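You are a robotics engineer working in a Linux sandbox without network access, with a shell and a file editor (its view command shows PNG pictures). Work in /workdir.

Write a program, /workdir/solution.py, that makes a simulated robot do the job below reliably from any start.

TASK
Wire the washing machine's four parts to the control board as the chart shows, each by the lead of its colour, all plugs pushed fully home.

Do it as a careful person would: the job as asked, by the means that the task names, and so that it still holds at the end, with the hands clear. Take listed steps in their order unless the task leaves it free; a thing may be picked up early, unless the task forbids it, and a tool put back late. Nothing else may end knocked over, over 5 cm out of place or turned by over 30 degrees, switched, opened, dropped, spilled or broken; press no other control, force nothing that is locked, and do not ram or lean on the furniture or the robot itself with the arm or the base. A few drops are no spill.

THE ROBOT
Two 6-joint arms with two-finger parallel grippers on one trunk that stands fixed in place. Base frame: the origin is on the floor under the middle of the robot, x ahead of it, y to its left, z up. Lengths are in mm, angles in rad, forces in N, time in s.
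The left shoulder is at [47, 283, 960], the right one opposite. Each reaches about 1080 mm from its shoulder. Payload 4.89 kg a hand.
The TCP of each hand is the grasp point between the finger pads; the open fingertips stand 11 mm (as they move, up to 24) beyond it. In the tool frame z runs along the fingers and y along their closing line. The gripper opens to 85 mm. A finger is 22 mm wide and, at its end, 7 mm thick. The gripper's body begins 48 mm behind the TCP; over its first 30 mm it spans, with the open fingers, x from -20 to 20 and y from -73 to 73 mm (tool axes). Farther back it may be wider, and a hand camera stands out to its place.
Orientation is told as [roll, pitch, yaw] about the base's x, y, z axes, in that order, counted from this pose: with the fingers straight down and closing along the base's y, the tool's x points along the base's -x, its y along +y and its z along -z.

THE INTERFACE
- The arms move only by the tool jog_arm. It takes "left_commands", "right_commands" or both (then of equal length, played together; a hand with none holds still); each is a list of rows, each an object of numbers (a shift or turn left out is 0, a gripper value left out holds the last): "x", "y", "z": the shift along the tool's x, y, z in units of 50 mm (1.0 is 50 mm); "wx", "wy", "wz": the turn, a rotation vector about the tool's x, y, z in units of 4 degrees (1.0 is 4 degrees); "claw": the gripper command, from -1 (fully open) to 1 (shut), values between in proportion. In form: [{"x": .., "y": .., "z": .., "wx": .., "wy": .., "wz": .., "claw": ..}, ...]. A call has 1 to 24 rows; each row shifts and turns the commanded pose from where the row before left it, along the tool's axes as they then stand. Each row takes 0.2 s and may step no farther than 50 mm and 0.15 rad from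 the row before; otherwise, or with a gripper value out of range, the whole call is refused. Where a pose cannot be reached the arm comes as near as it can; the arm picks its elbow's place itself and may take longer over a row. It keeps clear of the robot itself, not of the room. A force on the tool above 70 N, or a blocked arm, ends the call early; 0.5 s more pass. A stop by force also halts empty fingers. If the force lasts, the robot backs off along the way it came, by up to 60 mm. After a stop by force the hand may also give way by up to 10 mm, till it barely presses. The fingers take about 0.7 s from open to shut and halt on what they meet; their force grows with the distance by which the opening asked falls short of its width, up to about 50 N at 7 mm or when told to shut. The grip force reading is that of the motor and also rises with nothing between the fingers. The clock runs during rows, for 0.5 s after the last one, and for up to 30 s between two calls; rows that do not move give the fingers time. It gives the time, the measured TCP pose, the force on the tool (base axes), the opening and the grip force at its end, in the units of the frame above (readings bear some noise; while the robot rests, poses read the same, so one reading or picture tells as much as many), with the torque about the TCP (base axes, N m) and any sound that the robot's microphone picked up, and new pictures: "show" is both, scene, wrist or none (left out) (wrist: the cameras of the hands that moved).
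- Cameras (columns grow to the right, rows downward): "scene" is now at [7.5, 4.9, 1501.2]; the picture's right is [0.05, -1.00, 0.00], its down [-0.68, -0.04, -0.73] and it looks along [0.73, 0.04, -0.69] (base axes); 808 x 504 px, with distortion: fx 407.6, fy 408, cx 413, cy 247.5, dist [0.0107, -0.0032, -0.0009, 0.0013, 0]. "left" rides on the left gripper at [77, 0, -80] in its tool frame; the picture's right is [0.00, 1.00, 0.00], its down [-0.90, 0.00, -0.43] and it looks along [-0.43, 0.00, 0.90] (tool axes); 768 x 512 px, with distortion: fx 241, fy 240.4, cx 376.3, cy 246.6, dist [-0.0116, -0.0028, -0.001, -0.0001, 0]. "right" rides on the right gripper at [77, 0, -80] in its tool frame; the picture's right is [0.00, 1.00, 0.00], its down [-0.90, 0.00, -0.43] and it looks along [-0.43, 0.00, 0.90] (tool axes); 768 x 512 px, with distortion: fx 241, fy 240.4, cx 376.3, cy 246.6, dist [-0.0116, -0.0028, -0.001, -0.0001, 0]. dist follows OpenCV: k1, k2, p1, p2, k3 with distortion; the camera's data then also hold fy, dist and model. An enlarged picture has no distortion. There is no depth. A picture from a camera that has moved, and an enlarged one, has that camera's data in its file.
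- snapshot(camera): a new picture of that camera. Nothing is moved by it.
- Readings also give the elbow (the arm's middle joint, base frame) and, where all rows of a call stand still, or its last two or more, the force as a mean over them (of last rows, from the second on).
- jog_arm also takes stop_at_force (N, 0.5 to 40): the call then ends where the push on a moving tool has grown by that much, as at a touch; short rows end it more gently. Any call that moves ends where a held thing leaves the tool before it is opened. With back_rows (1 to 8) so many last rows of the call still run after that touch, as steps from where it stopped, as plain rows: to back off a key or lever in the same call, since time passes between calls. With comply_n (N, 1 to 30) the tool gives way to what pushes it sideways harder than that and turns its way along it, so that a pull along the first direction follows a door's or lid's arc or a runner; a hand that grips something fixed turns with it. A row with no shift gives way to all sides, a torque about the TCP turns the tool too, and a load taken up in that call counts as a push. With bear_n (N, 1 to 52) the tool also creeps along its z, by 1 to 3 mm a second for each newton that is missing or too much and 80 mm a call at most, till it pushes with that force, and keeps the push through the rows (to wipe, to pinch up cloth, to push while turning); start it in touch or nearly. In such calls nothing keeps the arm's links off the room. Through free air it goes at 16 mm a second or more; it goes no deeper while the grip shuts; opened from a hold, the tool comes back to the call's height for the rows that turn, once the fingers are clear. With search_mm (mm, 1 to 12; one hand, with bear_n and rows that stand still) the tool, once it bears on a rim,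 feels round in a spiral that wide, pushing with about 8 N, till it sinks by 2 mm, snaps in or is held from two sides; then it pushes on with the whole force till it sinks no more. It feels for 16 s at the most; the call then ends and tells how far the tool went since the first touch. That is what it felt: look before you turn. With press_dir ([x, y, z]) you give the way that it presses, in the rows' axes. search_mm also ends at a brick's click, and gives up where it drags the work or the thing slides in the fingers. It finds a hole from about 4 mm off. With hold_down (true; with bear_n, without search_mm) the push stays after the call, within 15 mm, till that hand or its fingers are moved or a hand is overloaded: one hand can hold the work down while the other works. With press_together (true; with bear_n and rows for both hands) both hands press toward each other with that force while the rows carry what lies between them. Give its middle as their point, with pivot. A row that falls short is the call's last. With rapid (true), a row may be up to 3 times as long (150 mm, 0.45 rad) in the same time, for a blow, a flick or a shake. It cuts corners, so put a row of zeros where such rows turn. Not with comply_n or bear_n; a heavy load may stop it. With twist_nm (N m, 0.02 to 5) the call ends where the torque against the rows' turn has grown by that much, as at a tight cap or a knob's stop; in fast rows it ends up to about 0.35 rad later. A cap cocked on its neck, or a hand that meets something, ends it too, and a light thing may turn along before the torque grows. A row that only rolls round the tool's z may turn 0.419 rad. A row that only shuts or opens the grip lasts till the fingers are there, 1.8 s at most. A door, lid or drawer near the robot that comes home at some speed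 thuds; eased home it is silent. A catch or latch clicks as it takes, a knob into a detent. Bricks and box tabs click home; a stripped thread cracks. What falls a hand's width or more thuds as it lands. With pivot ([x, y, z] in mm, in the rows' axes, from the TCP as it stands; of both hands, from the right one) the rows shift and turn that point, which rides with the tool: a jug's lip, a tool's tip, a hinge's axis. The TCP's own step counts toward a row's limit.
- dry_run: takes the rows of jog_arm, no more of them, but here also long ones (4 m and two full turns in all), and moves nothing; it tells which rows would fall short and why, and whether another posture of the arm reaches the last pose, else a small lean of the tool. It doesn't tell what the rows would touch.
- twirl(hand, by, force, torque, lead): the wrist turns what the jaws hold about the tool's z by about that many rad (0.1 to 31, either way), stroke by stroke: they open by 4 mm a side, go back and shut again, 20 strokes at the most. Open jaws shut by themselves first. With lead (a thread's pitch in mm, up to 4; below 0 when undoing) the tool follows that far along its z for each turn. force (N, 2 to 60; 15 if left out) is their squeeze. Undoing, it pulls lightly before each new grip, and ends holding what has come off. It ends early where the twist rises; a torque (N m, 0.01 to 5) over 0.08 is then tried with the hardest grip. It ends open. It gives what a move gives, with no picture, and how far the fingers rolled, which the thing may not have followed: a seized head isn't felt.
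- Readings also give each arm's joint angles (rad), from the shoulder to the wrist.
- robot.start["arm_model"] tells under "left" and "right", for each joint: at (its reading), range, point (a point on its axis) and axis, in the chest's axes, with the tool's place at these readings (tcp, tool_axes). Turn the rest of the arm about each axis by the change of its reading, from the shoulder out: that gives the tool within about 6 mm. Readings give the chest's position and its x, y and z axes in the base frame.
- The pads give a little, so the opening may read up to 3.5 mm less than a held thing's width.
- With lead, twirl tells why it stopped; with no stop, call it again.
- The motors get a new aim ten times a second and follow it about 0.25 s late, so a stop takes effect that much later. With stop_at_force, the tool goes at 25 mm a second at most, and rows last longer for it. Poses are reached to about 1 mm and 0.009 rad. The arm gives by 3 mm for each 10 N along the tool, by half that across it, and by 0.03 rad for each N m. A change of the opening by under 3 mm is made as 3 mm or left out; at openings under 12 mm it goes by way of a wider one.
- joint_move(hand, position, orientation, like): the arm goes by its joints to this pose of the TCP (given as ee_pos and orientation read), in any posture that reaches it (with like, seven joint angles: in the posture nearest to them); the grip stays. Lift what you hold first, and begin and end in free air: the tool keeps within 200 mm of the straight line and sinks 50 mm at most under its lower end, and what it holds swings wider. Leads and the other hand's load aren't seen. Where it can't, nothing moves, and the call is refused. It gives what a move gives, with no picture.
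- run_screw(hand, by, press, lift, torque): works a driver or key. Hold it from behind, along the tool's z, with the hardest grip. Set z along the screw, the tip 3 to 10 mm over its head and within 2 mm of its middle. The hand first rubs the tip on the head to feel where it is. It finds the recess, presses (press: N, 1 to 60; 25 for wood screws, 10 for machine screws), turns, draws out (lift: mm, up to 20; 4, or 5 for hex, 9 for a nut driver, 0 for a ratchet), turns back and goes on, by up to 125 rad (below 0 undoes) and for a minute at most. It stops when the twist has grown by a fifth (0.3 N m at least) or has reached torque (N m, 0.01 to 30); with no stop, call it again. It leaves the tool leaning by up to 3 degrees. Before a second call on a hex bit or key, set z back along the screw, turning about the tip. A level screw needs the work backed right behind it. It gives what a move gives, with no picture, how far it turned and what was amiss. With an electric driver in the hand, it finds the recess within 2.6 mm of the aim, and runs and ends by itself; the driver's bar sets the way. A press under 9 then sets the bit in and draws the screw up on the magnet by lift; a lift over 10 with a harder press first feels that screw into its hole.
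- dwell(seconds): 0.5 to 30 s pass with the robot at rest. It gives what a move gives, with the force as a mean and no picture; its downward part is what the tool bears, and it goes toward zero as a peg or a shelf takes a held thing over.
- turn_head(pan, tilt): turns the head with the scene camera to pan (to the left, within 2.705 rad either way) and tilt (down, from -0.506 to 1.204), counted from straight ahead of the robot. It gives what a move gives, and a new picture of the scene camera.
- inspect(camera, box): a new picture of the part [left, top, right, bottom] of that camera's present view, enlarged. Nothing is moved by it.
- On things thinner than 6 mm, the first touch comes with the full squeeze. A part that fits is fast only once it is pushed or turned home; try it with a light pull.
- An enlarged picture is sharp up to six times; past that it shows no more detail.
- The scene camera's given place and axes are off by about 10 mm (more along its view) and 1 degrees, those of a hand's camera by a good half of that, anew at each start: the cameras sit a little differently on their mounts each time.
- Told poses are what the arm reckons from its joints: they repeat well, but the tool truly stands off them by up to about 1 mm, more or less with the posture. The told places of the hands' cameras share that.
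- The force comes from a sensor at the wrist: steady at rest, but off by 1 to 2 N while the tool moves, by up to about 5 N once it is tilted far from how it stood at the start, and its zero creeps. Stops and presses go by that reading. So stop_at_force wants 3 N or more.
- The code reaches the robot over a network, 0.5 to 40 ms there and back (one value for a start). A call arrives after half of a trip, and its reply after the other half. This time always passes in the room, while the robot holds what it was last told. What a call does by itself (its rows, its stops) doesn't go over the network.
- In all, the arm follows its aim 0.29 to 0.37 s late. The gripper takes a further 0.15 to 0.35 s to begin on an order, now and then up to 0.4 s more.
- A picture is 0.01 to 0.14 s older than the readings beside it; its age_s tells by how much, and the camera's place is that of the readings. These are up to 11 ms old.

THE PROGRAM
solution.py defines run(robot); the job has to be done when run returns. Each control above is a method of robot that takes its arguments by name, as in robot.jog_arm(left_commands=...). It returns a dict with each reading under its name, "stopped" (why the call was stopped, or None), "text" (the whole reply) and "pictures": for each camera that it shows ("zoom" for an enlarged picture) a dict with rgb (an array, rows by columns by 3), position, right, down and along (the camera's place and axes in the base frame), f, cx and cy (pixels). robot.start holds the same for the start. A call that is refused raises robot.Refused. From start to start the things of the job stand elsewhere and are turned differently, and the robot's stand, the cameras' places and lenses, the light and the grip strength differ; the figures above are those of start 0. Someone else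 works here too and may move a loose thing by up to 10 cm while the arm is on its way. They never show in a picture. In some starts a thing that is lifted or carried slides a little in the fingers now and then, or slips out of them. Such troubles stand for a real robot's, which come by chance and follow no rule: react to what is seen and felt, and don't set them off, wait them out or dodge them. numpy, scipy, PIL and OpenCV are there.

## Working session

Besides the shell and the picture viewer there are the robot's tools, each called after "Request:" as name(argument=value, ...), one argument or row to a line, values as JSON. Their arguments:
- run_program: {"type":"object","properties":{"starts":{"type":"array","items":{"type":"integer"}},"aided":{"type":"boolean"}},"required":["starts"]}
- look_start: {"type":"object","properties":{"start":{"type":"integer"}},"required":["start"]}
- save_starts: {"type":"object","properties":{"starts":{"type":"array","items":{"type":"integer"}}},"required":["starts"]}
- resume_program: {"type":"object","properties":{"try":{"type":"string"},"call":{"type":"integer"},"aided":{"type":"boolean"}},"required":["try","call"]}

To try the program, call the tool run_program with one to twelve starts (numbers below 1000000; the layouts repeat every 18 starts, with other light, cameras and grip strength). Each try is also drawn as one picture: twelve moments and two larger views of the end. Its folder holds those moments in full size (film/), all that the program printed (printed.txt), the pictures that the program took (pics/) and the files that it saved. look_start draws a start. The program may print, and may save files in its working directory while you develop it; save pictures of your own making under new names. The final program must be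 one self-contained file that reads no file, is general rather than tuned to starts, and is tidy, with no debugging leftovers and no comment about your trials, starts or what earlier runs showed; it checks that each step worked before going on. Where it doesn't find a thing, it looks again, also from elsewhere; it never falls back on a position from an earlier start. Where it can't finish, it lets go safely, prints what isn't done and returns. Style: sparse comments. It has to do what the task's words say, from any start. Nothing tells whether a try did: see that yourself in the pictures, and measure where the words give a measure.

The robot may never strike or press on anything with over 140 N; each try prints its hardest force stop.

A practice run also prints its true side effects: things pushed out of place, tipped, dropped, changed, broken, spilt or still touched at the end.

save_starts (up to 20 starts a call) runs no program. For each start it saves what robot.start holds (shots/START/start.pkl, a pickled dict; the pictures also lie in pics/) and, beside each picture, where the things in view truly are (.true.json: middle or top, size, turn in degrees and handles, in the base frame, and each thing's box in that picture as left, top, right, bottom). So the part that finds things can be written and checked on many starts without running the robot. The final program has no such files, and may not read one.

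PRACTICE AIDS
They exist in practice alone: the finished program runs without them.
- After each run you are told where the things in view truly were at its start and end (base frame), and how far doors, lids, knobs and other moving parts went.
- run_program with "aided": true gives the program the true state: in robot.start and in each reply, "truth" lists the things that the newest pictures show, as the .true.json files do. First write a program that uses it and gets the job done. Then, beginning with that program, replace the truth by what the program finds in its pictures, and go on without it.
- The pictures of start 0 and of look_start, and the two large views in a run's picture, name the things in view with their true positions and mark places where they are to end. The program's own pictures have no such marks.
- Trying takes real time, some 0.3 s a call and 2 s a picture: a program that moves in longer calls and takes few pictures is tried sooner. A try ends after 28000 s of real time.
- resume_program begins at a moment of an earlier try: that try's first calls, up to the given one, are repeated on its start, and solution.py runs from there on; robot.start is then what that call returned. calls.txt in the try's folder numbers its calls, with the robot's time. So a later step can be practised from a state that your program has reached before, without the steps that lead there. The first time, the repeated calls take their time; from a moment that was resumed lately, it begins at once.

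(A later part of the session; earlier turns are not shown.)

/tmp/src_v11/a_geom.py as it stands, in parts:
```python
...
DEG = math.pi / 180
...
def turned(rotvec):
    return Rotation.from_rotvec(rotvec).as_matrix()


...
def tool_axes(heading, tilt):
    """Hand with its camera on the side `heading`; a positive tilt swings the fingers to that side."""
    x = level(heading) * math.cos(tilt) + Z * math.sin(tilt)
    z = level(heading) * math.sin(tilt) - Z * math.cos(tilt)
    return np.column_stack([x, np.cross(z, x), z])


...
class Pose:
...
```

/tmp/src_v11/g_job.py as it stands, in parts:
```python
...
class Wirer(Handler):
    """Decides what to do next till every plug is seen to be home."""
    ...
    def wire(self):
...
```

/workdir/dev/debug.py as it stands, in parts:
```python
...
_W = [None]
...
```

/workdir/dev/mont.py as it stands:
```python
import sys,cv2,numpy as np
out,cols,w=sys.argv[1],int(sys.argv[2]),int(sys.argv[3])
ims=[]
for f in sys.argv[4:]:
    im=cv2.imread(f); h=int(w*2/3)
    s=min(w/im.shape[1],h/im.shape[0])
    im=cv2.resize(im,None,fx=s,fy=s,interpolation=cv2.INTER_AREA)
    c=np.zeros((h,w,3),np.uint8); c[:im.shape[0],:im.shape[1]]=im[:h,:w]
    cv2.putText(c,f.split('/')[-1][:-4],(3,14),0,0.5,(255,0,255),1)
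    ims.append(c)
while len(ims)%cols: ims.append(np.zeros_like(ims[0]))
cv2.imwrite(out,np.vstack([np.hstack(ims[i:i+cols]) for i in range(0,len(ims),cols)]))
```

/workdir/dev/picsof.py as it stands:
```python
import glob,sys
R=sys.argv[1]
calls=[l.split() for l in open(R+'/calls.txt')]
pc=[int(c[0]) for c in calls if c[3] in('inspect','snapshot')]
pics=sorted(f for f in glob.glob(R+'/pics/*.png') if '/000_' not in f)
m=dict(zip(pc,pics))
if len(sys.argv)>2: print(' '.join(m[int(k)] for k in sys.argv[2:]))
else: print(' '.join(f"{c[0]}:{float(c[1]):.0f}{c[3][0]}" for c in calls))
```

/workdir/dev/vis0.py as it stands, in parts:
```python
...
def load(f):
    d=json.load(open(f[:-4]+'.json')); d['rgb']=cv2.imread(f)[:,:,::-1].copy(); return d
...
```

```bash
cd /workdir; python3 dev/mont.py /tmp/m.png 4 480 $(python3 dev/picsof.py runs/047_start184 37 38 59 60 78 79 98 99 118 119 139 140 156 157 149 163); cat dev/debug.py; cat dev/plan0.py
```

```text
# ---- debug hooks
np.set_printoptions(precision=1, suppress=True, linewidth=200)
import functools, time as _time, pickle as _pk
_W = [None]
_F = open('trace.txt', 'w')
def _pl(v):
    c = _W[0]; e = Rotation.from_matrix(c.panel.R.T @ v.R).as_euler('xyz') / DEG; p = c.panel.local(v.p)
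    return f"({p[0]:.0f},{p[1]:.0f},{p[2] + 47:.0f}|{e[2]:.0f},{-e[1]:.0f},{e[0]:.0f})"
def _f(v):
    if isinstance(v, Pose): return _pl(v)
    if isinstance(v, Move): return f"Move({v.cost:.1f} {_f(v.grasp)} {_f(v.goal @ v.grasp.grip if isinstance(v.goal, Pose) else v.goal)})"
    if isinstance(v, Grasp): return f"{v.arm.name[0]}{v.kind[1]}{'f' if v.kind[2] else ''}w{v.width:.0f}"
    if isinstance(v, Arm): return v.name
    if isinstance(v, View): return 'view'
    if isinstance(v, (tuple, list)): return '(' + ', '.join(_f(x) for x in v[:6]) + ')'
    if isinstance(v, float): return f'{v:.2f}'
    return str(v)
def _out(*a): print(*a, file=_F, flush=True)
_print = print
def print(*a, **k):
    _print(*a, **k)
    if not k: _print('PRINT', *a, file=_F, flush=True)
class _Spy:
    def __init__(s, r): s.r, s.start, s.n, s.truth, s.clock, s.Refused = r, r.start, 0, None, 0, r.Refused
    def __getattr__(s, k):
        f = getattr(s.r, k)
        def g(**kw):
            r = f(**kw); s.n += 1; s.clock = r.get('clock', s.clock)
            if r.get('truth'): s.truth = r['truth']
            ex = [l for l in r['text'].split('\n') if l.startswith(('heard', 'stopped', 'the '))]
            if k == 'jog_arm':
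                h = 'left' if 'left_commands' in kw else 'right'
                if ex or r['stopped'] or kw.get('bear_n', 0) > 2:
                    _out(f'      [{s.n}]', kw.get('bear_n', ''), np.array(r[h + '_ee_pos']), 'F', np.array(r[h + '_wrist_force']), 'o', r[h + '_opening'], ' / '.join(e[:90] for e in ex))
            return r
        return g
def _log(*a): _out(f'[{_W[0].robot.n} {_W[0].robot.clock:.0f}s]', *a)
def _trace(cls, name, args=True, after=None):
    f = getattr(cls, name)
    def g(self, *a, **k):
        try: r = f(self, *a, **k)
        except Trouble as t:
            _log(name, 'TROUBLE', t); raise
        _log(name, _f(a) if args else '', '->', _f(r) if after is None else after(self, a, r))
        return r
    setattr(cls, name, g)
_fit = fit_plug; _shares = []
def fit_plug(*a, **k):
    r = _fit(*a, **k); _shares.append(r[0]); return r
def _truth(self, p):
    t = [t for t in self.robot.truth or [] if 'plug' in t['name']]
    if not t or p is None: return ''
    t = min(t, key=lambda t: np.linalg.norm(t['centre'] - p.p))
    return f"err {p.at(3 * X) - t['centre']} true {t['yaw']} {t['tilt']} {t['foot_top_z']}"
def _g(g): return 'None' if g is None else f"{g.p} {math.atan2(g.R[0, 0], g.R[2, 0]) / DEG:.1f}"
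def _vd(v):
    d = dict(v.__dict__); d['told'] = (v.told.p, v.told.R); d['pose'] = (v.pose.p, v.pose.R)
    d['rgb'] = cv2.imencode('.png', v.rgb)[1].tobytes(); return d
def _save(kind, **d):
    c = _W[0]; d['truth'] = c.robot.truth; d['call'] = c.robot.n
    d.update(panel=(c.panel.p, c.panel.R), holes=c.holes, plugged=dict(c.plugged), edge=c.table_edge)
    _pk.dump(d, open(f'rec_{c.robot.n:03d}_{kind}.pkl', 'wb'))
_Z = []
_zoom = Cell.zoom
def _zoom2(self, *a):
    _Z.append(_zoom(self, *a)); del _Z[:-3]; return _Z[-1]
Cell.zoom = _zoom2
def _over(s, a, r):
    if not a or a[0] is None: _save('over', views=[_vd(v) for v in _Z[-2:]])
    return ' '.join(c[0] + ':' + ''.join(_f(p) for p in ps) for c, ps in r.items() if ps) + ' X ' + ' '.join(f'{a[0]}/{b[0]}{p}' for a, b, p in s.crossings) + f' P {[(c[0], round(v)) for c, v in s.on_panel.items() if s.free_sockets(c)]}'
def _again(s, a, r):
    _save('again', view=_vd(_Z[-1]), plug=(a[1].p, a[1].R))
    return f"{_shares[-1][0].p - a[1].p} {_shares[-1][1]:.2f} {_truth(s, r)}"
def _held(s, a, r):
    _save('held', view=_vd(_Z[-1]), tool=(a[0].pose.p, a[0].pose.R), grip=(a[1].p, a[1].R), arm=a[0].name)
    return f"{_g(a[1])} => {_g(r)} {_shares[-1][1]:.2f} open {a[0].opening} {_truth(s, r and a[0].pose @ r)}"
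def _gap(s, a, r):
    _save('gap', view=_vd(a[0]), target=a[1])
    return f"{a[1]} {_f(r)} {_shares[-1][1]:.2f}"
_lp = locate_plug
def locate_plug(views, near, colour, table, taken):
    r = _lp(views, near, colour, table, taken); _log('locate', _f(r), _truth(_W[0], r[0]))
    _save('loose', views=[_vd(v) for v in views], near=near, colour=colour, table=table, out=r[0] and (r[0].p, r[0].R)); return r
_trace(Spotter, 'look_over_table', False, _over)
_trace(Spotter, 'look_again', False, _again)
_trace(Spotter, 'measure_grip', False, _held)
_trace(Spotter, 'gap_under', False, _gap)
_trace(Wirer, 'press_again')
_trace(Spotter, 'look_at_seat')
_trace(Wirer, 'unplug')
_trace(Wirer, 'close_on', False, lambda s, a, r: f"{_f(a[0])} open {a[0].arm.opening} F {a[0].arm.reply[a[0].arm.name + '_finger_force']} dgrip {r.p - a[0].grip.p}")
_trace(Wirer, 'enter', False, lambda s, a, r: f"{r} tip {a[2].local((a[0].pose @ a[1]).at(NOSE_TIP * X))} spare {a[0].linkage.solve(a[0].pose)[1]:.0f}")
_trace(Wirer, 'push_home', False, lambda s, a, r: f"{a[1]} snap {a[0].heard_snap}")
_trace(Wirer, 'press_on_back', False, lambda s, a, r: f"corner {a[1].local(fingertip_corners(a[0].pose)[0])} open {a[0].opening}")
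_trace(Wirer, 'lay_down', False, lambda s, a, r: '')
_trace(Wirer, 'put_back', False, lambda s, a, r: '')
_trace(Cell, 'survey', False, lambda s, a, r: f"{s.panel.p}")
_att = Wirer.attempt
def _attempt(self, *a, **k):
    _log('ATTEMPT', _f(a))
    bm = self.choose_move
    def best(*b):
        m = bm(*b); _log(_f(m[0]._replace(cost=m[0].cost))[:-1] + (' UNCROSS' if m[1] else ' HOIST' if b[2] is not None and b[0] in self.on_panel else '') + ')'); return m
    self.choose_move = best
    try: return _att(self, *a, **k)
    finally: del self.choose_move
Wirer.attempt = _attempt
_init = Wirer.__init__
def _init2(self, robot):
    _init(self, _Spy(robot)); _W[0] = self
Wirer.__init__ = _init2
exec(open('/workdir/dev/off.py').read())
for f in ('d_cell','e_plan','f_look','g_job'): exec(open(f'/workdir/src/{f}.py').read())
class FakeRobot:
    def __init__(s,i): s.start=pickle.load(open(f'/workdir/shots/{i}/start.pkl','rb'))
def planner(i,cls=None):
    c=(cls or Wirer)(FakeRobot(i)); d=rec(f'/workdir/dev/cells/{i}.pkl')
    c.panel,c.holes,c.table_edge=Pose(*d['panel']),d['holes'],d['edge']; c.views=d['views']
    c.wiring={'red': (3, 0), 'yellow': (2, 6), 'green': (5, 7), 'blue': (4, 1)}
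    c.park=lambda a:None
    it=itertools.cycle(c.views); c.zoom=lambda *a:next(it)
    return c
def from_run(run,call):
    c=planner(int(run.split('start')[1])%18)
    fs=sorted(glob.glob(f'/workdir/runs/{run}/rec_*_over.pkl'))
    for f in (fs[0],[f for f in fs if int(f.split('_')[-2])<=call][-1]):
        d=rec(f); c.panel,c.holes,c.table_edge,c.plugged=Pose(*d['panel']),d['holes'],d['edge'],d['plugged']; c.views=d['views']
        it=itertools.cycle(c.views); c.zoom=lambda *a:next(it)
        sp=c.look_over_table()
    return c,sp
def pp(c,P): 
    u,v=c.place(P); return f"({u:.0f},{v:.0f},{bearing(c.panel.R.T@P.R[:,0])/DEG:.0f})"
```

View /tmp/m.png

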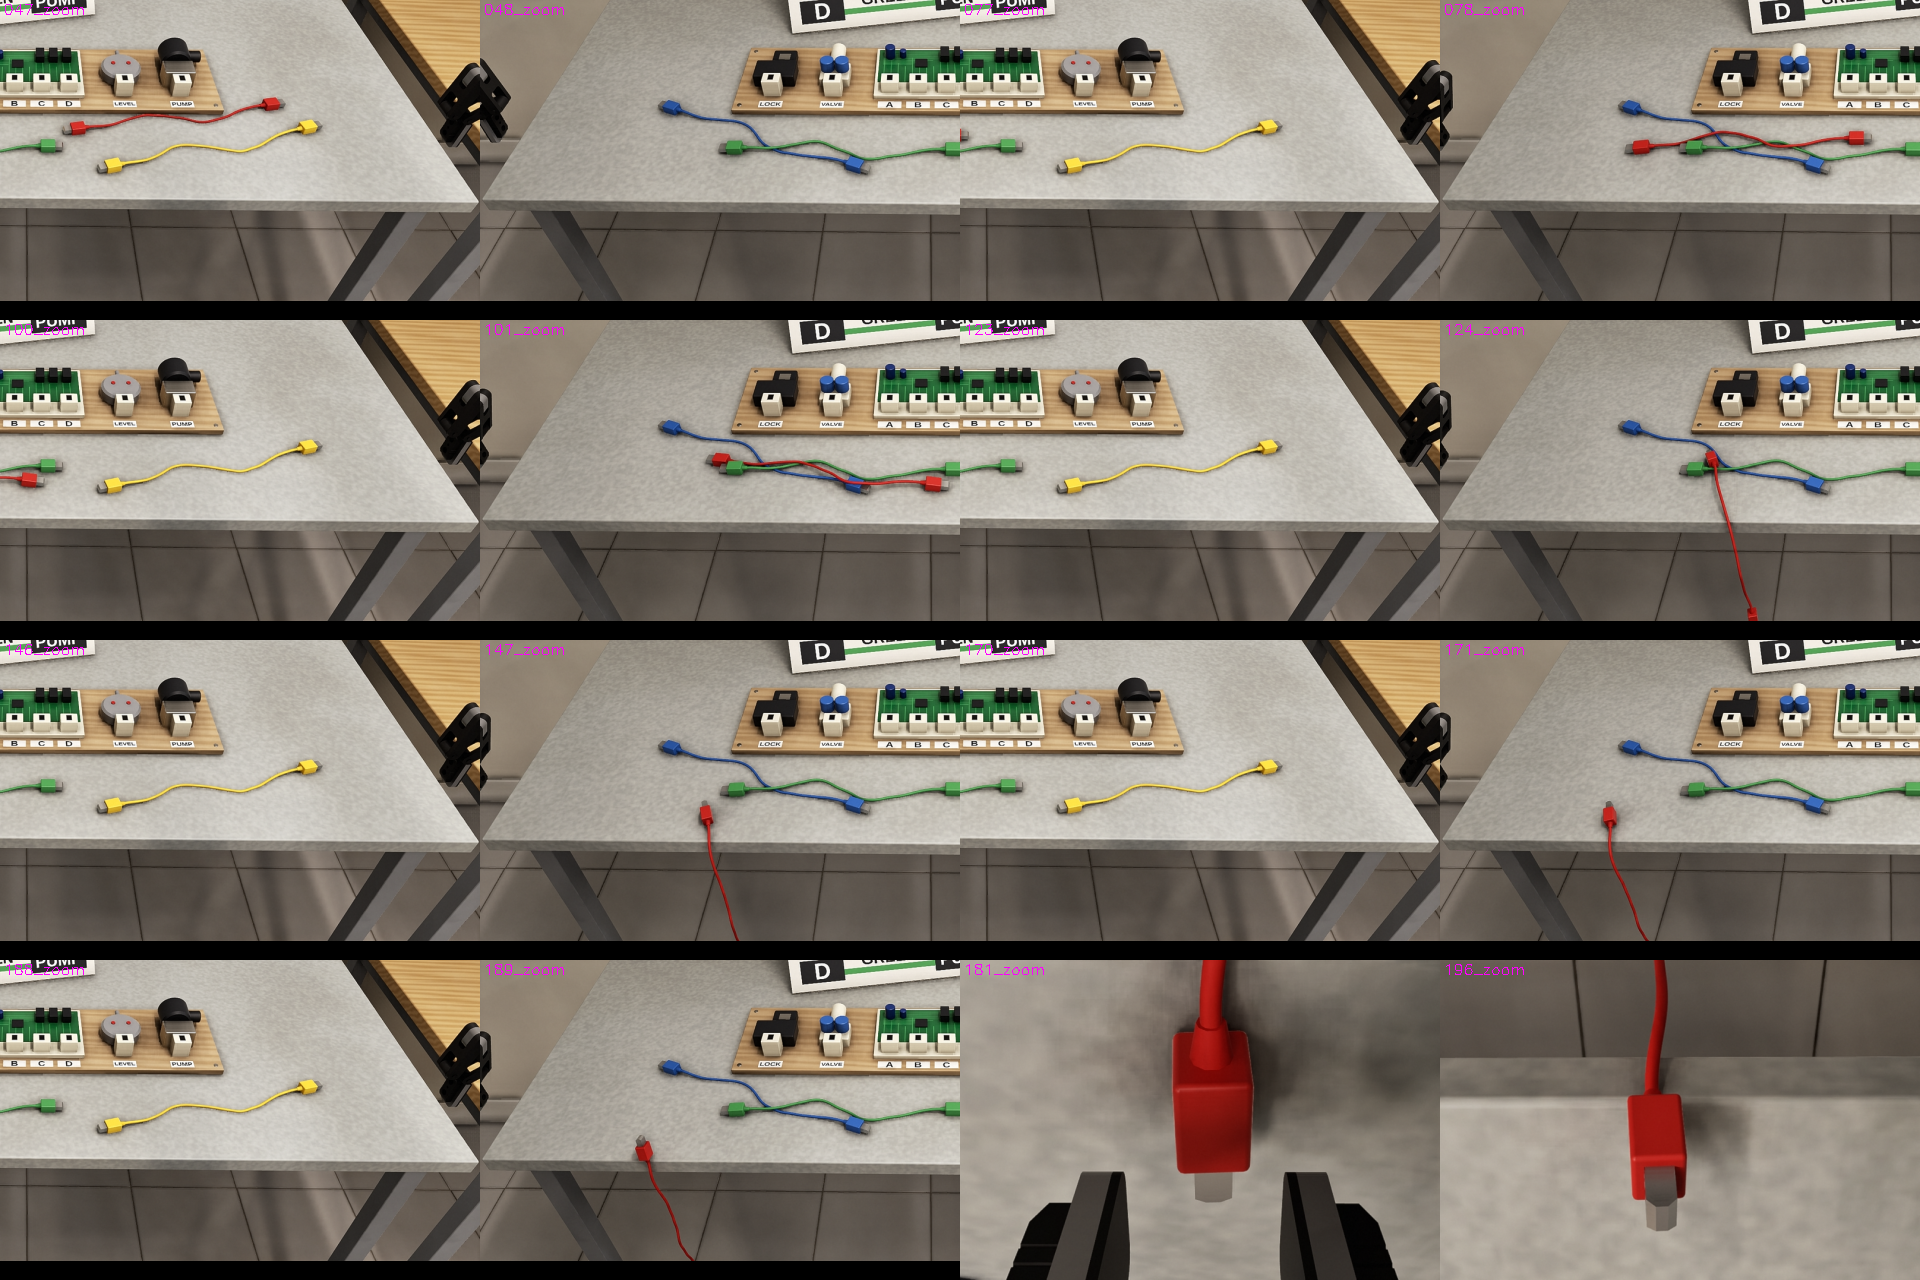

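```bash
cd /workdir; cat dev/off.py; cat dev/sum.py; cat runs/047_start184/pics/047_zoom.json; ls runs | wc -l; ls -d runs/046* runs/034*; nproc; free -g | head -2
```

```text
import sys,pickle,glob,json,time
for f in ('a_geom','b_vision','c_arm'): exec(open(f'/workdir/src/{f}.py').read())
np.set_printoptions(precision=2,suppress=True,linewidth=160)
sys.path.insert(0,'/workdir/dev')
from vis0 import load
M0={'left':np.r_[-0.6,5.1,2.1,np.radians([.1,.6,-.3])],'right':np.r_[-0.8,.4,6.8,np.radians([-.5,.8,.2])],'scene':np.r_[4.6,1.6,14.5,np.radians([-.6,.3,-1.3])]}
def eul(P): return f"{P.p} {Rotation.from_matrix(P.R).as_euler('xyz')/DEG}"
def box_lines(lo,hi):
    c=np.array(list(itertools.product(*zip(lo,hi))),float)
    return [(c[i],c[j]) for i in range(8) for j in range(i) if bin(i^j).count('1')==1]
def draw(view,P,img=None,col=(255,0,255),scale=1):
    if img is None: img=cv2.resize(view.rgb[:,:,::-1].copy(),None,fx=scale,fy=scale,interpolation=cv2.INTER_CUBIC)
    L=box_lines(-BODY,BODY)+box_lines([12,-6,-4],[25,6,4])+[(np.array([-12,0,0.]),np.array([-20,0,0.]))]
    for a,b in L:
        a,b=[tuple(np.rint(((view.project(P.at(q))+.5)*scale-.5)*16).astype(int).tolist()) for q in (a,b)]
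        cv2.line(img,a,b,col,1,cv2.LINE_AA,4)
    return img
def draw2(view,patch,P,scale=1.5,img=None,col=(255,0,255)):
    if img is None: img=cv2.resize(view.rgb[:,:,::-1].copy(),None,fx=scale,fy=scale,interpolation=cv2.INTER_CUBIC)
    pts,nr,sh=visible_edges(patch,P.p[None],P.R[None])
    W=P.at(pts[0]); e,_,d,s=patch.misses(W[None],(nr@P.R.T))
    for k in np.nonzero(sh[0])[0]:
        a=tuple(np.rint(((view.project(W[k])+.5)*scale-.5)*16).astype(int).tolist())
        cv2.circle(img,a,32,(255,255,0) if d[0,k]<.35 else col,-1,cv2.LINE_AA,4)
    return img
def bracket(cam,start=0):
    st=pickle.load(open(f'/workdir/shots/{start%18}/start.pkl','rb'))
    Rm=Rotation.from_euler("xyz", st[f"{cam}_orientation"]).as_matrix()
    return Pose(st[f"{cam}_ee_pos"], Rm @ tool_axes(math.pi, 0)).inverse()@View(st['pictures'][cam]).told
def gp(px,pz,th,roll=0):
    n=np.array([math.sin(th*DEG),0,math.cos(th*DEG)]); R_=np.column_stack([n,Y,np.cross(n,Y)])
    return Pose([px,0,pz],R_@plug_axes(0,0,roll*DEG))
def g(P): return f"{P.p} {math.atan2(P.R[0,0],P.R[2,0])/DEG:.1f}"
def crop(im,c0,w,h):
    c0=c0.astype(int); return np.pad(im,((h,h),(w,w),(0,0)))[c0[1]+h//2:c0[1]+h//2+h,c0[0]+w//2:c0[0]+w//2+w]
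def rview(d):
    v=View.__new__(View); v.__dict__.update(d); v.told=Pose(*d['told']); v.pose=Pose(*d['pose'])
    v.rgb=cv2.imdecode(np.frombuffer(d['rgb'],np.uint8),1); return v
def rec(f):
    d=pickle.load(open(f,'rb'))
    if 'view' in d: d['view']=rview(d['view'])
    if 'views' in d: d['views']=[rview(v) for v in d['views']]
    return d
def sheet(ims,cols,out='/workdir/v/a.png'):
    ims=list(ims)
    while len(ims)%cols: ims.append(0*ims[0])
    cv2.imwrite(out,np.vstack([np.hstack(ims[i:i+cols]) for i in range(0,len(ims),cols)]))
def label(im,t):
    im=np.ascontiguousarray(im); cv2.putText(im,t,(3,14),0,.5,(255,0,255),1); return im
# one line per step of each run's trace
import sys,re,glob
for R in sys.argv[1:]:
    out=[];cur=''
    for l in open(R+'/trace.txt'):
        l=l.strip(); n=re.match(r'\[(\d+)',l); n=n and n.group(1)
        if 'ATTEMPT' in l: out.append(cur); cur=f"@{n} "+re.search(r'ATTEMPT \((\w)',l).group(1)
        elif ' locate ' in l: m=re.search(r'locate \((None|\(.*?\)), ([-\d.]+)',l); cur+=f" {m.group(1)}{m.group(2)}"
        elif ' Move(' in l: cur+=' '+l[l.index('Move(')+5:-1]
        elif 'look_again' in l: m=re.search(r'\[([^\]]*)\] ([-\d.]+)',l[l.index('->'):]); v=[float(x) for x in m.group(1).split()]; cur+=f" la{m.group(2)}"+(f"{v[:2]}" if max(map(abs,v))>1.5 else '')
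        elif 'pick  ->' in l or 'close_on  ->' in l: cur+=' o'+re.search(r'open (\S+)',l).group(1)
        elif 'measure_grip' in l:
            m=re.search(r'-> \[(.*?)\].*=> (None|\[(.*?)\] \S+) ([-\d.]+)',l)
            d=[round(float(b)-float(a),1) for a,b in zip(m.group(1).split(),m.group(3).split())] if m.group(3) else None
            a=[float(x) for x in re.findall(r'\] (-?[\d.]+)',l[l.index('->'):])]; cur+=(f' tip{a[1]-a[0]:.0f}' if m.group(3) and abs(a[1]-a[0])>4 else '')
            cur+=f" mg{m.group(4)}"+(str(d) if d is None or max(map(abs,d))>1.5 else '')
        elif 'enter  ->' in l:
            m=re.search(r'-> (\w+) tip \[(.*?)\]',l); v=[float(x) for x in m.group(2).split()]; cur+=f" e{v[2]:.0f}"+('' if m.group(1)=='True' and max(map(abs,v[:2]))<1.6 else f"{m.group(1)}{v[:2]}")
        elif re.match(r'\[\d+\] ',l):
            b=re.match(r'\[\d+\] (\d*) ?\[',l).group(1); h=re.search(r'heard: ([^/]*)',l); st=re.search(r'stopped[^:]*: (.{0,40})',l)
            cur+=(f" b{b}" if b else '')+(f" <{h.group(1).strip()}>" if h else '')+(f" STOP@{n}"+('' if 'changed by' in st.group(1) else f"({st.group(1)})") if st else '')
        elif 'PRINT' in l: cur+=' !! '+l[6:]
        elif 'press_on_back' in l: cur+=' BACK'+l.split('corner')[1]
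        elif ' unplug ' in l: cur+=' UNPLUG'
        elif ' press_again ' in l: cur+=' AGAIN'
        elif 'put_back' in l: cur+=' PUTBACK'
        elif 'look_at_seat' in l: cur+=' g'+re.sub(r'[() ]','',l.split('look_at_seat')[1]).replace('->',':')
    print('==',R,l[:60]); print('\n'.join(o for o in out+[cur] if o))
{"position": [7.5, 2.2, 1500.9], "right": [0.0238, -0.9997, 0.0], "down": [-0.6871, -0.0164, -0.7264], "along": [0.7262, 0.0173, -0.6873], "f": 1040.1, "cx": 3.0, "cy": 152.7, "age_s": 0.055}142
runs/034_start108
runs/034_start109
runs/034_start110
runs/034_start111
runs/034_start112
runs/034_start113
runs/034_start114
runs/034_start115
runs/034_start116
runs/034_start117
runs/034_start118
runs/034_start119
runs/046_start120
runs/046_start121
runs/046_start122
runs/046_start123
runs/046_start124
runs/046_start125
runs/046_start126
runs/046_start128
runs/046_start130
runs/046_start137
runs/046_start146
runs/046_start155
2
               total        used        free      shared  buff/cache   available
Mem:               3           0           3           0           0           3
```

```bash
cd /workdir; for r in runs/034_* runs/046_*; do echo "$r moves=$(grep -c 'Move(' $r/trace.txt) laydown=$(grep -c 'lay_down' $r/trace.txt) uncross=$(grep -c UNCROSS $r/trace.txt) hoist=$(grep -c HOIST $r/trace.txt) print=$(grep -c PRINT $r/trace.txt) $(tail -1 $r/calls.txt)"; done; for r in runs/047_*; do echo $r $(tail -1 $r/calls.txt); done
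```

```text
runs/034_start108 moves= laydown= uncross= hoist= print= 630 1555.7 s jog_arm
runs/034_start109 moves= laydown= uncross= hoist= print= 357 917.4 s jog_arm
runs/034_start110 moves= laydown= uncross= hoist= print= 488 1198.2 s jog_arm
runs/034_start111 moves= laydown= uncross= hoist= print= 417 1082.4 s jog_arm
runs/034_start112 moves= laydown= uncross= hoist= print= 509 1323.6 s jog_arm
runs/034_start113 moves= laydown= uncross= hoist= print= 335 870.7 s jog_arm
runs/034_start114 moves= laydown= uncross= hoist= print= 353 906.1 s jog_arm
runs/034_start115 moves= laydown= uncross= hoist= print= 337 852.5 s jog_arm
runs/034_start116 moves= laydown= uncross= hoist= print= 361 904.8 s jog_arm
runs/034_start117 moves= laydown= uncross= hoist= print= 342 849.5 s jog_arm
runs/034_start118 moves= laydown= uncross= hoist= print= 383 959.5 s jog_arm
runs/034_start119 moves= laydown= uncross= hoist= print= 499 1253.0 s jog_arm
runs/046_start120 moves=10 laydown=2 uncross=0 hoist=0 print=1 317 817.1 s jog_arm
runs/046_start121 moves=11 laydown=3 uncross=0 hoist=0 print=2 345 860.5 s jog_arm
runs/046_start122 moves=12 laydown=4 uncross=0 hoist=0 print=1 358 917.4 s jog_arm
runs/046_start123 moves=15 laydown=7 uncross=2 hoist=0 print=1 426 1083.9 s jog_arm
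runs/046_start124 moves=11 laydown=3 uncross=0 hoist=0 print=1 333 855.8 s jog_arm
runs/046_start125 moves=11 laydown=3 uncross=0 hoist=0 print=1 340 872.0 s jog_arm
runs/046_start126 moves=11 laydown=3 uncross=1 hoist=0 print=1 340 879.6 s jog_arm
runs/046_start128 moves=13 laydown=5 uncross=2 hoist=0 print=1 375 972.2 s jog_arm
runs/046_start130 moves=13 laydown=4 uncross=0 hoist=0 print=2 382 975.3 s jog_arm
runs/046_start137 moves=15 laydown=7 uncross=2 hoist=0 print=2 427 1102.5 s jog_arm
runs/046_start146 moves=13 laydown=5 uncross=2 hoist=0 print=1 389 974.1 s jog_arm
runs/046_start155 moves=14 laydown=6 uncross=2 hoist=0 print=1 402 1013.8 s jog_arm
runs/047_start180 358 918.5 s jog_arm
runs/047_start181 401 1039.2 s jog_arm
runs/047_start182 376 984.9 s jog_arm
runs/047_start183 436 1123.7 s jog_arm
runs/047_start184 590 1468.3 s jog_arm
runs/047_start185 335 863.5 s jog_arm
runs/047_start186 355 933.1 s jog_arm
runs/047_start187 391 981.0 s jog_arm
runs/047_start188 386 1001.2 s jog_arm
runs/047_start189 337 868.7 s jog_arm
runs/047_start190 355 920.5 s jog_arm
runs/047_start191 400 1029.9 s jog_armgrep: runs/034_start108/trace.txt: No such file or directory
grep: runs/034_start108/trace.txt: No such file or directory
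grep: runs/034_start108/trace.txt: No such file or directory
grep: runs/034_start108/trace.txt: No such file or directory
grep: runs/034_start108/trace.txt: No such file or directory
grep: runs/034_start109/trace.txt: No such file or directory
grep: runs/034_start109/trace.txt: No such file or directory
grep: runs/034_start109/trace.txt: No such file or directory
grep: runs/034_start109/trace.txt: No such file or directory
grep: runs/034_start109/trace.txt: No such file or directory
grep: runs/034_start110/trace.txt: No such file or directory
grep: runs/034_start110/trace.txt: No such file or directory
grep: runs/034_start110/trace.txt: No such file or directory
grep: runs/034_start110/trace.txt: No such file or directory
grep: runs/034_start110/trace.txt: No such file or directory
grep: runs/034_start111/trace.txt: No such file or directory
grep: runs/034_start111/trace.txt: No such file or directory
grep: runs/034_start111/trace.txt: No such file or directory
grep: runs/034_start111/trace.txt: No such file or directory
grep: runs/034_start111/trace.txt: No such file or directory
grep: runs/034_start112/trace.txt: No such file or directory
grep: runs/034_start112/trace.txt: No such file or directory
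grep: runs/034_start112/trace.txt: No such file or directory
grep: runs/034_start112/trace.txt: No such file or directory
grep: runs/034_start112/trace.txt: No such file or directory
grep: runs/034_start113/trace.txt: No such file or directory
grep: runs/034_start113/trace.txt: No such file or directory
grep: runs/034_start113/trace.txt: No such file or directory
grep: runs/034_start113/trace.txt: No such file or directory
grep: runs/034_start113/trace.txt: No such file or directory
grep: runs/034_start114/trace.txt: No such file or directory
grep: runs/034_start114/trace.txt: No such file or directory
grep: runs/034_start114/trace.txt: No such file or directory
grep: runs/034_start114/trace.txt: No such file or directory
grep: runs/034_start114/trace.txt: No such file or directory
grep: runs/034_start115/trace.txt: No such file or directory
grep: runs/034_start115/trace.txt: No such file or directory
grep: runs/034_start115/trace.txt: No such file or directory
grep: runs/034_start115/trace.txt: No such file or directory
grep: runs/034_start115/trace.txt: No such file or directory
grep: runs/034_start116/trace.txt: No such file or directory
grep: runs/034_start116/trace.txt: No such file or directory
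grep: runs/034_start116/trace.txt: No such file or directory
grep: runs/034_start116/trace.txt: No such file or directory
grep: runs/034_start116/trace.txt: No such file or directory
grep: runs/034_start117/trace.txt: No such file or directory
grep: runs/034_start117/trace.txt: No such file or directory
grep: runs/034_start117/trace.txt: No such file or directory
grep: runs/034_start117/trace.txt: No such file or directory
grep: runs/034_start117/trace.txt: No such file or directory
grep: runs/034_start118/trace.txt: No such file or directory
grep: runs/034_start118/trace.txt: No such file or directory
grep: runs/034_start118/trace.txt: No such file or directory
grep: runs/034_start118/trace.txt: No such file or directory
grep: runs/034_start118/trace.txt: No such file or directory
grep: runs/034_start119/trace.txt: No such file or directory
grep: runs/034_start119/trace.txt: No such file or directory
grep: runs/034_start119/trace.txt: No such file or directory
grep: runs/034_start119/trace.txt: No such file or directory
grep: runs/034_start119/trace.txt: No such file or directory
```

Request:
save_starts(
  starts=[184],
)

```text
shots/184: start.pkl, pics/000_scene.true.json, pics/000_right.true.json, pics/000_left.true.json
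```

```bash
cd /workdir; cat dev/vis0.py | head -30; cat runs/047_start184/pics/$(ls runs/047_start184/pics | sed -n 9p); echo; ls runs/047_start184/pics | head -20; cat dev/all18.py; cat dev/mkresume.py
```

```text
import json,glob,cv2,numpy as np,math
from scipy.spatial.transform import Rotation as Rot
def load(f):
    d=json.load(open(f[:-4]+'.json')); d['rgb']=cv2.imread(f)[:,:,::-1].copy(); return d
class View:
    def __init__(s,pic,fix=None):
        s.rgb=pic['rgb']; s.p0=np.array(pic['position'],float)
        M=np.array([pic['right'],pic['down'],pic['along']],float).T
        u,_,vt=np.linalg.svd(M); s.R0=u@vt
        s.f=np.array([pic['f'],pic.get('fy',pic['f'])]); s.c=np.array([pic['cx'],pic['cy']])
        s.k=np.array(pic.get('dist',[0]*5),float)
        s.set(np.zeros(6) if fix is None else fix)
    def set(s,fix):
        s.p=s.p0+s.R0@fix[:3]; s.R=s.R0@Rot.from_rotvec(fix[3:]).as_matrix(); return s
    def bend(s,n):
        x,y=n[...,0],n[...,1]; r=x*x+y*y; k1,k2,p1,p2,k3=s.k
        g=1+r*(k1+r*(k2+r*k3))
        return np.stack([x*g+2*p1*x*y+p2*(r+2*x*x),y*g+p1*(r+2*y*y)+2*p2*x*y],-1)
    def project(s,P):
        c=(np.asarray(P,float)-s.p)@s.R
        return s.bend(c[...,:2]/np.maximum(c[...,2:],1e-3))*s.f+s.c
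    def ray(s,uv):
        d=(np.asarray(uv,float)-s.c)/s.f; n=d.copy()
        for _ in range(8): n=n+d-s.bend(n)
        return np.concatenate([n,np.ones(n.shape[:-1]+(1,))],-1)@s.R.T
    def on_plane(s,uv,z):
        r=s.ray(uv); return s.p+r*((z-s.p[2])/r[...,2:])
    def sample(s,P,img=None):
        uv=s.project(P).astype(np.float32)
        return cv2.remap(s.rgb if img is None else img,uv[...,0],uv[...,1],cv2.INTER_LINEAR)
{"position": [676.1, 83.8, 1025.6], "right": [-0.0181, 0.9998, 0.0001], "down": [0.902, 0.0163, 0.4314], "along": [0.4313, 0.0079, -0.9022], "f": 241.0, "cx": 376.3, "cy": 246.6, "fy": 240.4, "dist": [-0.0116, -0.0028, -0.001, -0.0001, 0], "model": "radial", "age_s": 0.037}
000_left.json
000_left.png
000_right.json
000_right.png
000_scene.json
000_scene.png
004_zoom.json
004_zoom.png
007_left.json
007_left.png
009_left.json
009_left.png
012_left.json
012_left.png
014_left.json
014_left.png
017_left.json
017_left.png
019_left.json
019_left.png
exec(open('/workdir/dev/off.py').read())
ims=[]
for n in range(18):
    d=rec(f'/workdir/dev/cells/{n}.pkl'); P=Pose(*d['panel'])
    flat=grid(np.arange(20,-330,-1.8),-span(600,1.8))+Z*(7.5-47); pl=P.at(flat)
    im=np.where((flat[...,1]>0)[...,None],d['views'][1].sample(pl),d['views'][0].sample(pl))
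    ims.append(label(np.clip(im,0,255).astype(np.uint8)[:,:,::-1],f"{n} {P.p[:2].round()}"))
sheet(ims,3)
# python3 dev/mkresume.py RUN CALL [extra.py]: solution.py that goes on from that moment with the run's knowledge
import os,base64,zlib
exec(open('/workdir/dev/plan0.py').read())
run,call=sys.argv[1],int(sys.argv[2]); n=int(run.split('start')[1])
base=os.environ.get('BASE',run)
c,_=from_run(base,10000 if base!=run else call)
st=pickle.load(open(f'/workdir/shots/{n if os.path.exists(f"/workdir/shots/{n}") else n%18}/start.pkl','rb'))
for k,p in st['pictures'].items():
    j=json.load(open(f'/workdir/runs/{base}/pics/000_{k}.json'))
    st['pictures'][k]={**j,'rgb':p['rgb'].shape}
def plain(v): return v.tolist() if isinstance(v,np.ndarray) else {k:plain(x) for k,x in v.items()} if isinstance(v,dict) else v
mounts,bal={},{}
def note(name,v):
    m=v.told.inverse()@v.pose; mounts[name]=np.r_[m.p,rotvec_of(m.R)]; bal[name]=v.balance
note('scene',c.views[0])
for f in sorted(glob.glob(f'/workdir/runs/{base}/rec_*_held.pkl')):
    d=rec(f); note(d['arm'],d['view'])
plugged=eval(os.environ['PLUGGED']) if 'PLUGGED' in os.environ else c.plugged
S=dict(start=plain(st),mounts=plain(mounts),bal=plain(bal),panel=(c.panel.p.tolist(),c.panel.R.tolist()),holes=c.holes.tolist(),edge=float(c.table_edge),
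       plugged=plugged,wiring=c.wiring,call=call,fixtures={k:cv2.imencode('.png',m)[1].tobytes() for k,m in c.fixtures.items()})
blob=base64.b64encode(zlib.compress(repr(S).encode())).decode()
code=''.join(open(f).read() for f in sorted(glob.glob('/workdir/src/*.py')))+open('/workdir/dev/debug.py').read()+f'''
import base64,zlib
def _init3(self, robot):
    S=eval(zlib.decompress(base64.b64decode({blob!r})))
    for p in S['start']['pictures'].values(): p['rgb']=np.zeros(p['rgb'],np.uint8)
    spy=_Spy(robot); spy.start=S['start']; spy.n=S['call']; _init(self,spy); _W[0]=self
    for a in self.arms: a.reply=robot.start if 'left_ee_pos' in robot.start else robot.dwell(seconds=0.5); a.aim=a.pose
    self.mounts.update({{k:np.array(v) for k,v in S['mounts'].items()}}); self.balances.update({{k:np.array(v) for k,v in S['bal'].items()}})
    self.panel,self.holes,self.table_edge,self.plugged,self.wiring=Pose(*S['panel']),np.array(S['holes']),S['edge'],S['plugged'],S['wiring']
    self.fixtures={{k:cv2.imdecode(np.frombuffer(b,np.uint8),0) for k,b in S['fixtures'].items()}}
Wirer.__init__=_init3
'''+''.join(open(f).read() for f in sys.argv[3:])
open('/workdir/solution.py','w').write(code); print(plugged,list(mounts))
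```

```bash
mkdir -p /tmp/rp; cd /workdir; cat > dev/replay.py <<'EOF'
# python3 dev/replay.py RUN LASTCALL [SRC]: feeds a run's pictures to the program with ideal arms; trace in /tmp/rp/trace.txt
import sys,os,glob,pickle,json
run,last=sys.argv[1],int(sys.argv[2]); src=sys.argv[3] if len(sys.argv)>3 else '/workdir/src'
os.chdir('/tmp/rp')
for f in sorted(glob.glob(src+'/*.py')): exec(open(f).read())
exec(open('/workdir/dev/debug.py').read())
sys.path.insert(0,'/workdir/dev')
from vis0 import load
R='/workdir/runs/'+run; n=int(run.split('start')[1])
calls=[l.split() for l in open(R+'/calls.txt')]
pc=[int(c[0]) for c in calls if c[3] in('inspect','snapshot')]
pics=sorted((f for f in glob.glob(R+'/pics/*.png') if '/000_' not in f),key=lambda f:int(f.split('/')[-1].split('_')[0]))
class Done(BaseException): pass
class Fake:
    class Refused(Exception): pass
    def __init__(s):
        s.start=pickle.load(open(f'/workdir/shots/{n}/start.pkl','rb')); s.k=0
        s.r={k:v for k,v in s.start.items() if k.startswith(('left','right'))}; s.r.update(text='',stopped=None); s.width=18
    def jog_arm(s,**kw):
        h='left' if 'left_commands' in kw else 'right'
        P=Pose(s.r[h+'_ee_pos'],Rotation.from_euler('xyz',s.r[h+'_orientation']).as_matrix()@tool_axes(math.pi,0))
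        for row in kw[h+'_commands']:
            P=P@Pose([50*row.get(k,0) for k in 'xyz'],turned(np.array([row.get('w'+k,0) for k in 'xyz'])*4*DEG))
            if 'claw' in row:
                o=(1-row['claw'])*42.5; s.r[h+'_opening']=o if o>1 else s.r[h+'_opening']-12
        s.r[h+'_ee_pos']=P.p; s.r[h+'_orientation']=Rotation.from_matrix(P.R@tool_axes(math.pi,0).T).as_euler('xyz')
        return dict(s.r,text='heard: snap' if 'bear_n' in kw else '')
    def pic(s,name):
        if pc[s.k]>last: raise Done
        p=load(pics[s.k]); _W[0].robot.n=pc[s.k]-1; s.k+=1; return dict(s.r,pictures={name:p})
    def inspect(s,**kw): return s.pic('zoom')
    def snapshot(s,camera): return s.pic(camera)
c=Wirer(Fake())
try: c.wire()
except Done: pass
EOF
time python3 dev/replay.py 047_start184 166; cat /tmp/rp/trace.txt | cut -c1-260
```

```text
Traceback (most recent call last):
  File "/workdir/dev/replay.py", line 9, in <module>
    R='/workdir/runs/'+run; n=int(run.split('start')[1])
      ~~~~~~~~~~~~~~~~^~~~
TypeError: can only concatenate str (not "function") to str

real	0m0.683s
user	0m0.689s
sys	0m0.079s
```

```bash
cd /workdir; sed -i "s/^run,last=/RUN,last=/; s#R='/workdir/runs/'+run; n=int(run.split#R='/workdir/runs/'+RUN; n=int(RUN.split#" dev/replay.py; time python3 dev/replay.py 047_start184 166; cat /tmp/rp/trace.txt | cut -c1-300
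```

```text
the red plug can't be reached
[33 0s] survey  -> [840.7 -10.9 786.9]
[38 0s] look_over_table  -> r:(-24,-426,7|-76,1,0)(-86,-84,7|101,0,-0) y:(-81,-470,8|-72,1,0)(-170,-135,7|105,0,-0) g:(-127,316,8|91,-0,0)(-127,-32,7|-89,-0,-0) b:(-35,445,7|70,0,0)(-161,120,8|-111,0,-0) X g/b[-127.  258.] P []
[38 0s] ATTEMPT (red, (-86,-84,7|101,0,-0), (-24,-426,7|-76,1,0))
[44 0s] locate ((-86,-84,8|100,0,-1), 0.68) 
[44 0s] Move(8.5 l0w18 (-130,400,8|95,-0,0))
[49 0s] look_again  -> [ 0.5 -1.2  0. ] 0.80 
[52 0s] close_on  -> l0w18 open 18.000000000000004 F 0.1 dgrip [-0. -0.  0.]
[57 0s] lay_down  -> 
[60 0s] look_over_table  -> r:(-127,402,8|98,-0,0)(-104,58,8|-89,0,-0) y:(-81,-470,8|-71,1,0)(-170,-135,8|104,-0,-0) g:(-127,316,8|92,-0,-0)(-127,-32,7|-90,-0,-0) b:(-35,445,8|69,-0,0)(-162,120,7|-111,-0,-0) X r/g[-123.  185.] r/g[-122.  164.] r/g[-115.  205.] g/b[-127.  258.] r/b[-94. 290.] P []
[60 0s] ATTEMPT (red, (-104,58,8|-89,0,-0), (-127,402,8|98,-0,0))
[66 0s] locate ((-104,58,8|-89,-0,1), 0.69) 
[66 0s] Move(10.3 l15w18 (-160,-0,8|-98,-0,0))
[69 0s] look_again  -> [-0.1 -0.2 -0. ] 0.81 
[72 0s] close_on  -> l15w18 open 18.000000000000004 F 0.1 dgrip [ 0. -0. -0.]
[76 0s] lay_down  -> 
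[79 0s] look_over_table  -> r:(-159,-1,7|-100,0,0)(-111,341,7|80,1,0) y:(-81,-470,8|-72,1,0)(-169,-135,8|104,0,-0) g:(-128,315,8|92,-0,0)(-127,-32,7|-90,0,0) b:(-35,445,7|70,0,0)(-162,123,8|-142,-0,0) X g/r[-113.  311.] r/g[-116.  208.] r/b[-156.  127.] r/b[-155.  143.] r/b[-153.  138.] g/b[-128.  2
[79 0s] ATTEMPT (red, (-159,-1,7|-100,0,0), (-111,341,7|80,1,0))
[85 0s] locate ((-160,-1,9|-94,-6,0), 0.70) 
[85 0s] Move(8.5 l15w18 (-245,42,8|-122,-0,0) UNCROSS)
[89 0s] look_again  -> [-0.1  0.1  0. ] 0.80 
[92 0s] close_on  -> l15w18 open 18.000000000000004 F 0.1 dgrip [-0.  0.  0.]
[96 0s] lay_down  -> 
[99 0s] look_over_table  -> r:(-109,291,8|22,-0,-1) y:(-81,-470,8|-72,1,0)(-170,-135,7|104,0,-0) g:(-130,313,8|89,1,-0)(-127,-32,7|-90,-0,-0) b:(-35,445,8|69,0,-0)(-162,120,7|-111,-0,-0) X r/g[-131.  282.] y/g[-130.  280.] g/b[-129.  255.] r/b[-90. 291.] P []
[99 0s] ATTEMPT (red, (-109,291,8|22,-0,-1), (-430,158,10|-158,0,1))
[105 0s] locate ((-114,290,13|25,-15,90), 0.69) 
[105 0s] Move(8.4 l15w15 (-165,361,10|53,-0,90) UNCROSS)
[109 0s] look_again  -> [-0.1 -0.6  0. ] 0.84 
[112 0s] close_on  -> l15w15 open 15.0 F 0.1 dgrip [ 0.  0. -0.]
[116 0s] lay_down  -> 
[119 0s] look_over_table  -> r:(-184,347,7|28,0,-0) y:(-81,-470,7|-71,1,0)(-170,-135,7|105,0,-0) g:(-131,312,8|94,-0,0)(-127,-32,7|-89,-0,-0) b:(-35,445,7|68,0,0)(-162,120,8|-111,0,-0) X g/b[-128.  257.] P []
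[119 0s] ATTEMPT (red, (-184,347,7|28,0,-0), (-490,182,5|-152,-0,0))
[125 0s] locate ((-188,345,11|20,6,90), 0.73) 
[125 0s] Move(9.6 l15w15 (-160,440,10|31,-0,90))
[129 0s] look_again  -> [-0.2 -0.5 -0. ] 0.79 
[132 0s] close_on  -> l15w15 open 15.0 F 0.1 dgrip [-0.  0.  0.]
[136 0s] lay_down  -> 
[140 0s] look_over_table  -> r:(-187,435,8|27,0,0) y:(-81,-470,7|-71,1,0)(-170,-135,7|105,0,-0) g:(-131,312,8|94,-0,0)(-127,-32,7|-89,-0,-0) b:(-35,445,8|69,0,-0)(-162,120,7|-111,0,-0) X g/b[-128.  257.] P []
[140 0s] ATTEMPT (red, (-187,435,8|27,0,0), (-497,277,7|-153,-0,-0))
[146 0s] locate ((-193,431,12|16,10,88), 0.73) 
[146 0s] Move(14.2 l15fw15 (-160,440,10|15,-0,90))
[149 0s] look_again  -> [ 0.6 -0.3 -0. ] 0.81 
[152 0s] close_on  -> l15fw15 open 15.0 F 0.1 dgrip [-0. -0.  0.]
[156 0s] lay_down  -> 
[157 0s] look_over_table  -> r:(-218,432,8|21,0,-0) y:(-81,-470,7|-72,-1,-0)(-170,-135,8|104,0,-0) g:(-131,312,8|94,-0,0)(-127,-32,7|-89,-0,-0) b:(-35,445,7|69,0,0)(-162,120,8|-111,0,-0) X g/b[-128.  257.] P []
[157 0s] ATTEMPT (red, (-218,432,8|21,0,-0), (-543,307,7|-159,-0,0))
[163 0s] locate ((-228,426,20|18,76,72), 0.71) 
[163 0s] Move(inf None None)
PRINT the red plug can't be reached
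[166 0s] look_over_table  -> r:(-218,432,8|21,0,-0) y:(-81,-470,8|-71,1,1)(-170,-135,7|104,0,-0) g:(-131,312,7|94,-0,0)(-127,-32,7|-89,-0,-0) b:(-35,445,8|69,0,0)(-162,120,7|-111,-0,0) X g/b[-128.  257.] P []
real	1m12.835s
user	1m12.442s
sys	0m0.838s
```

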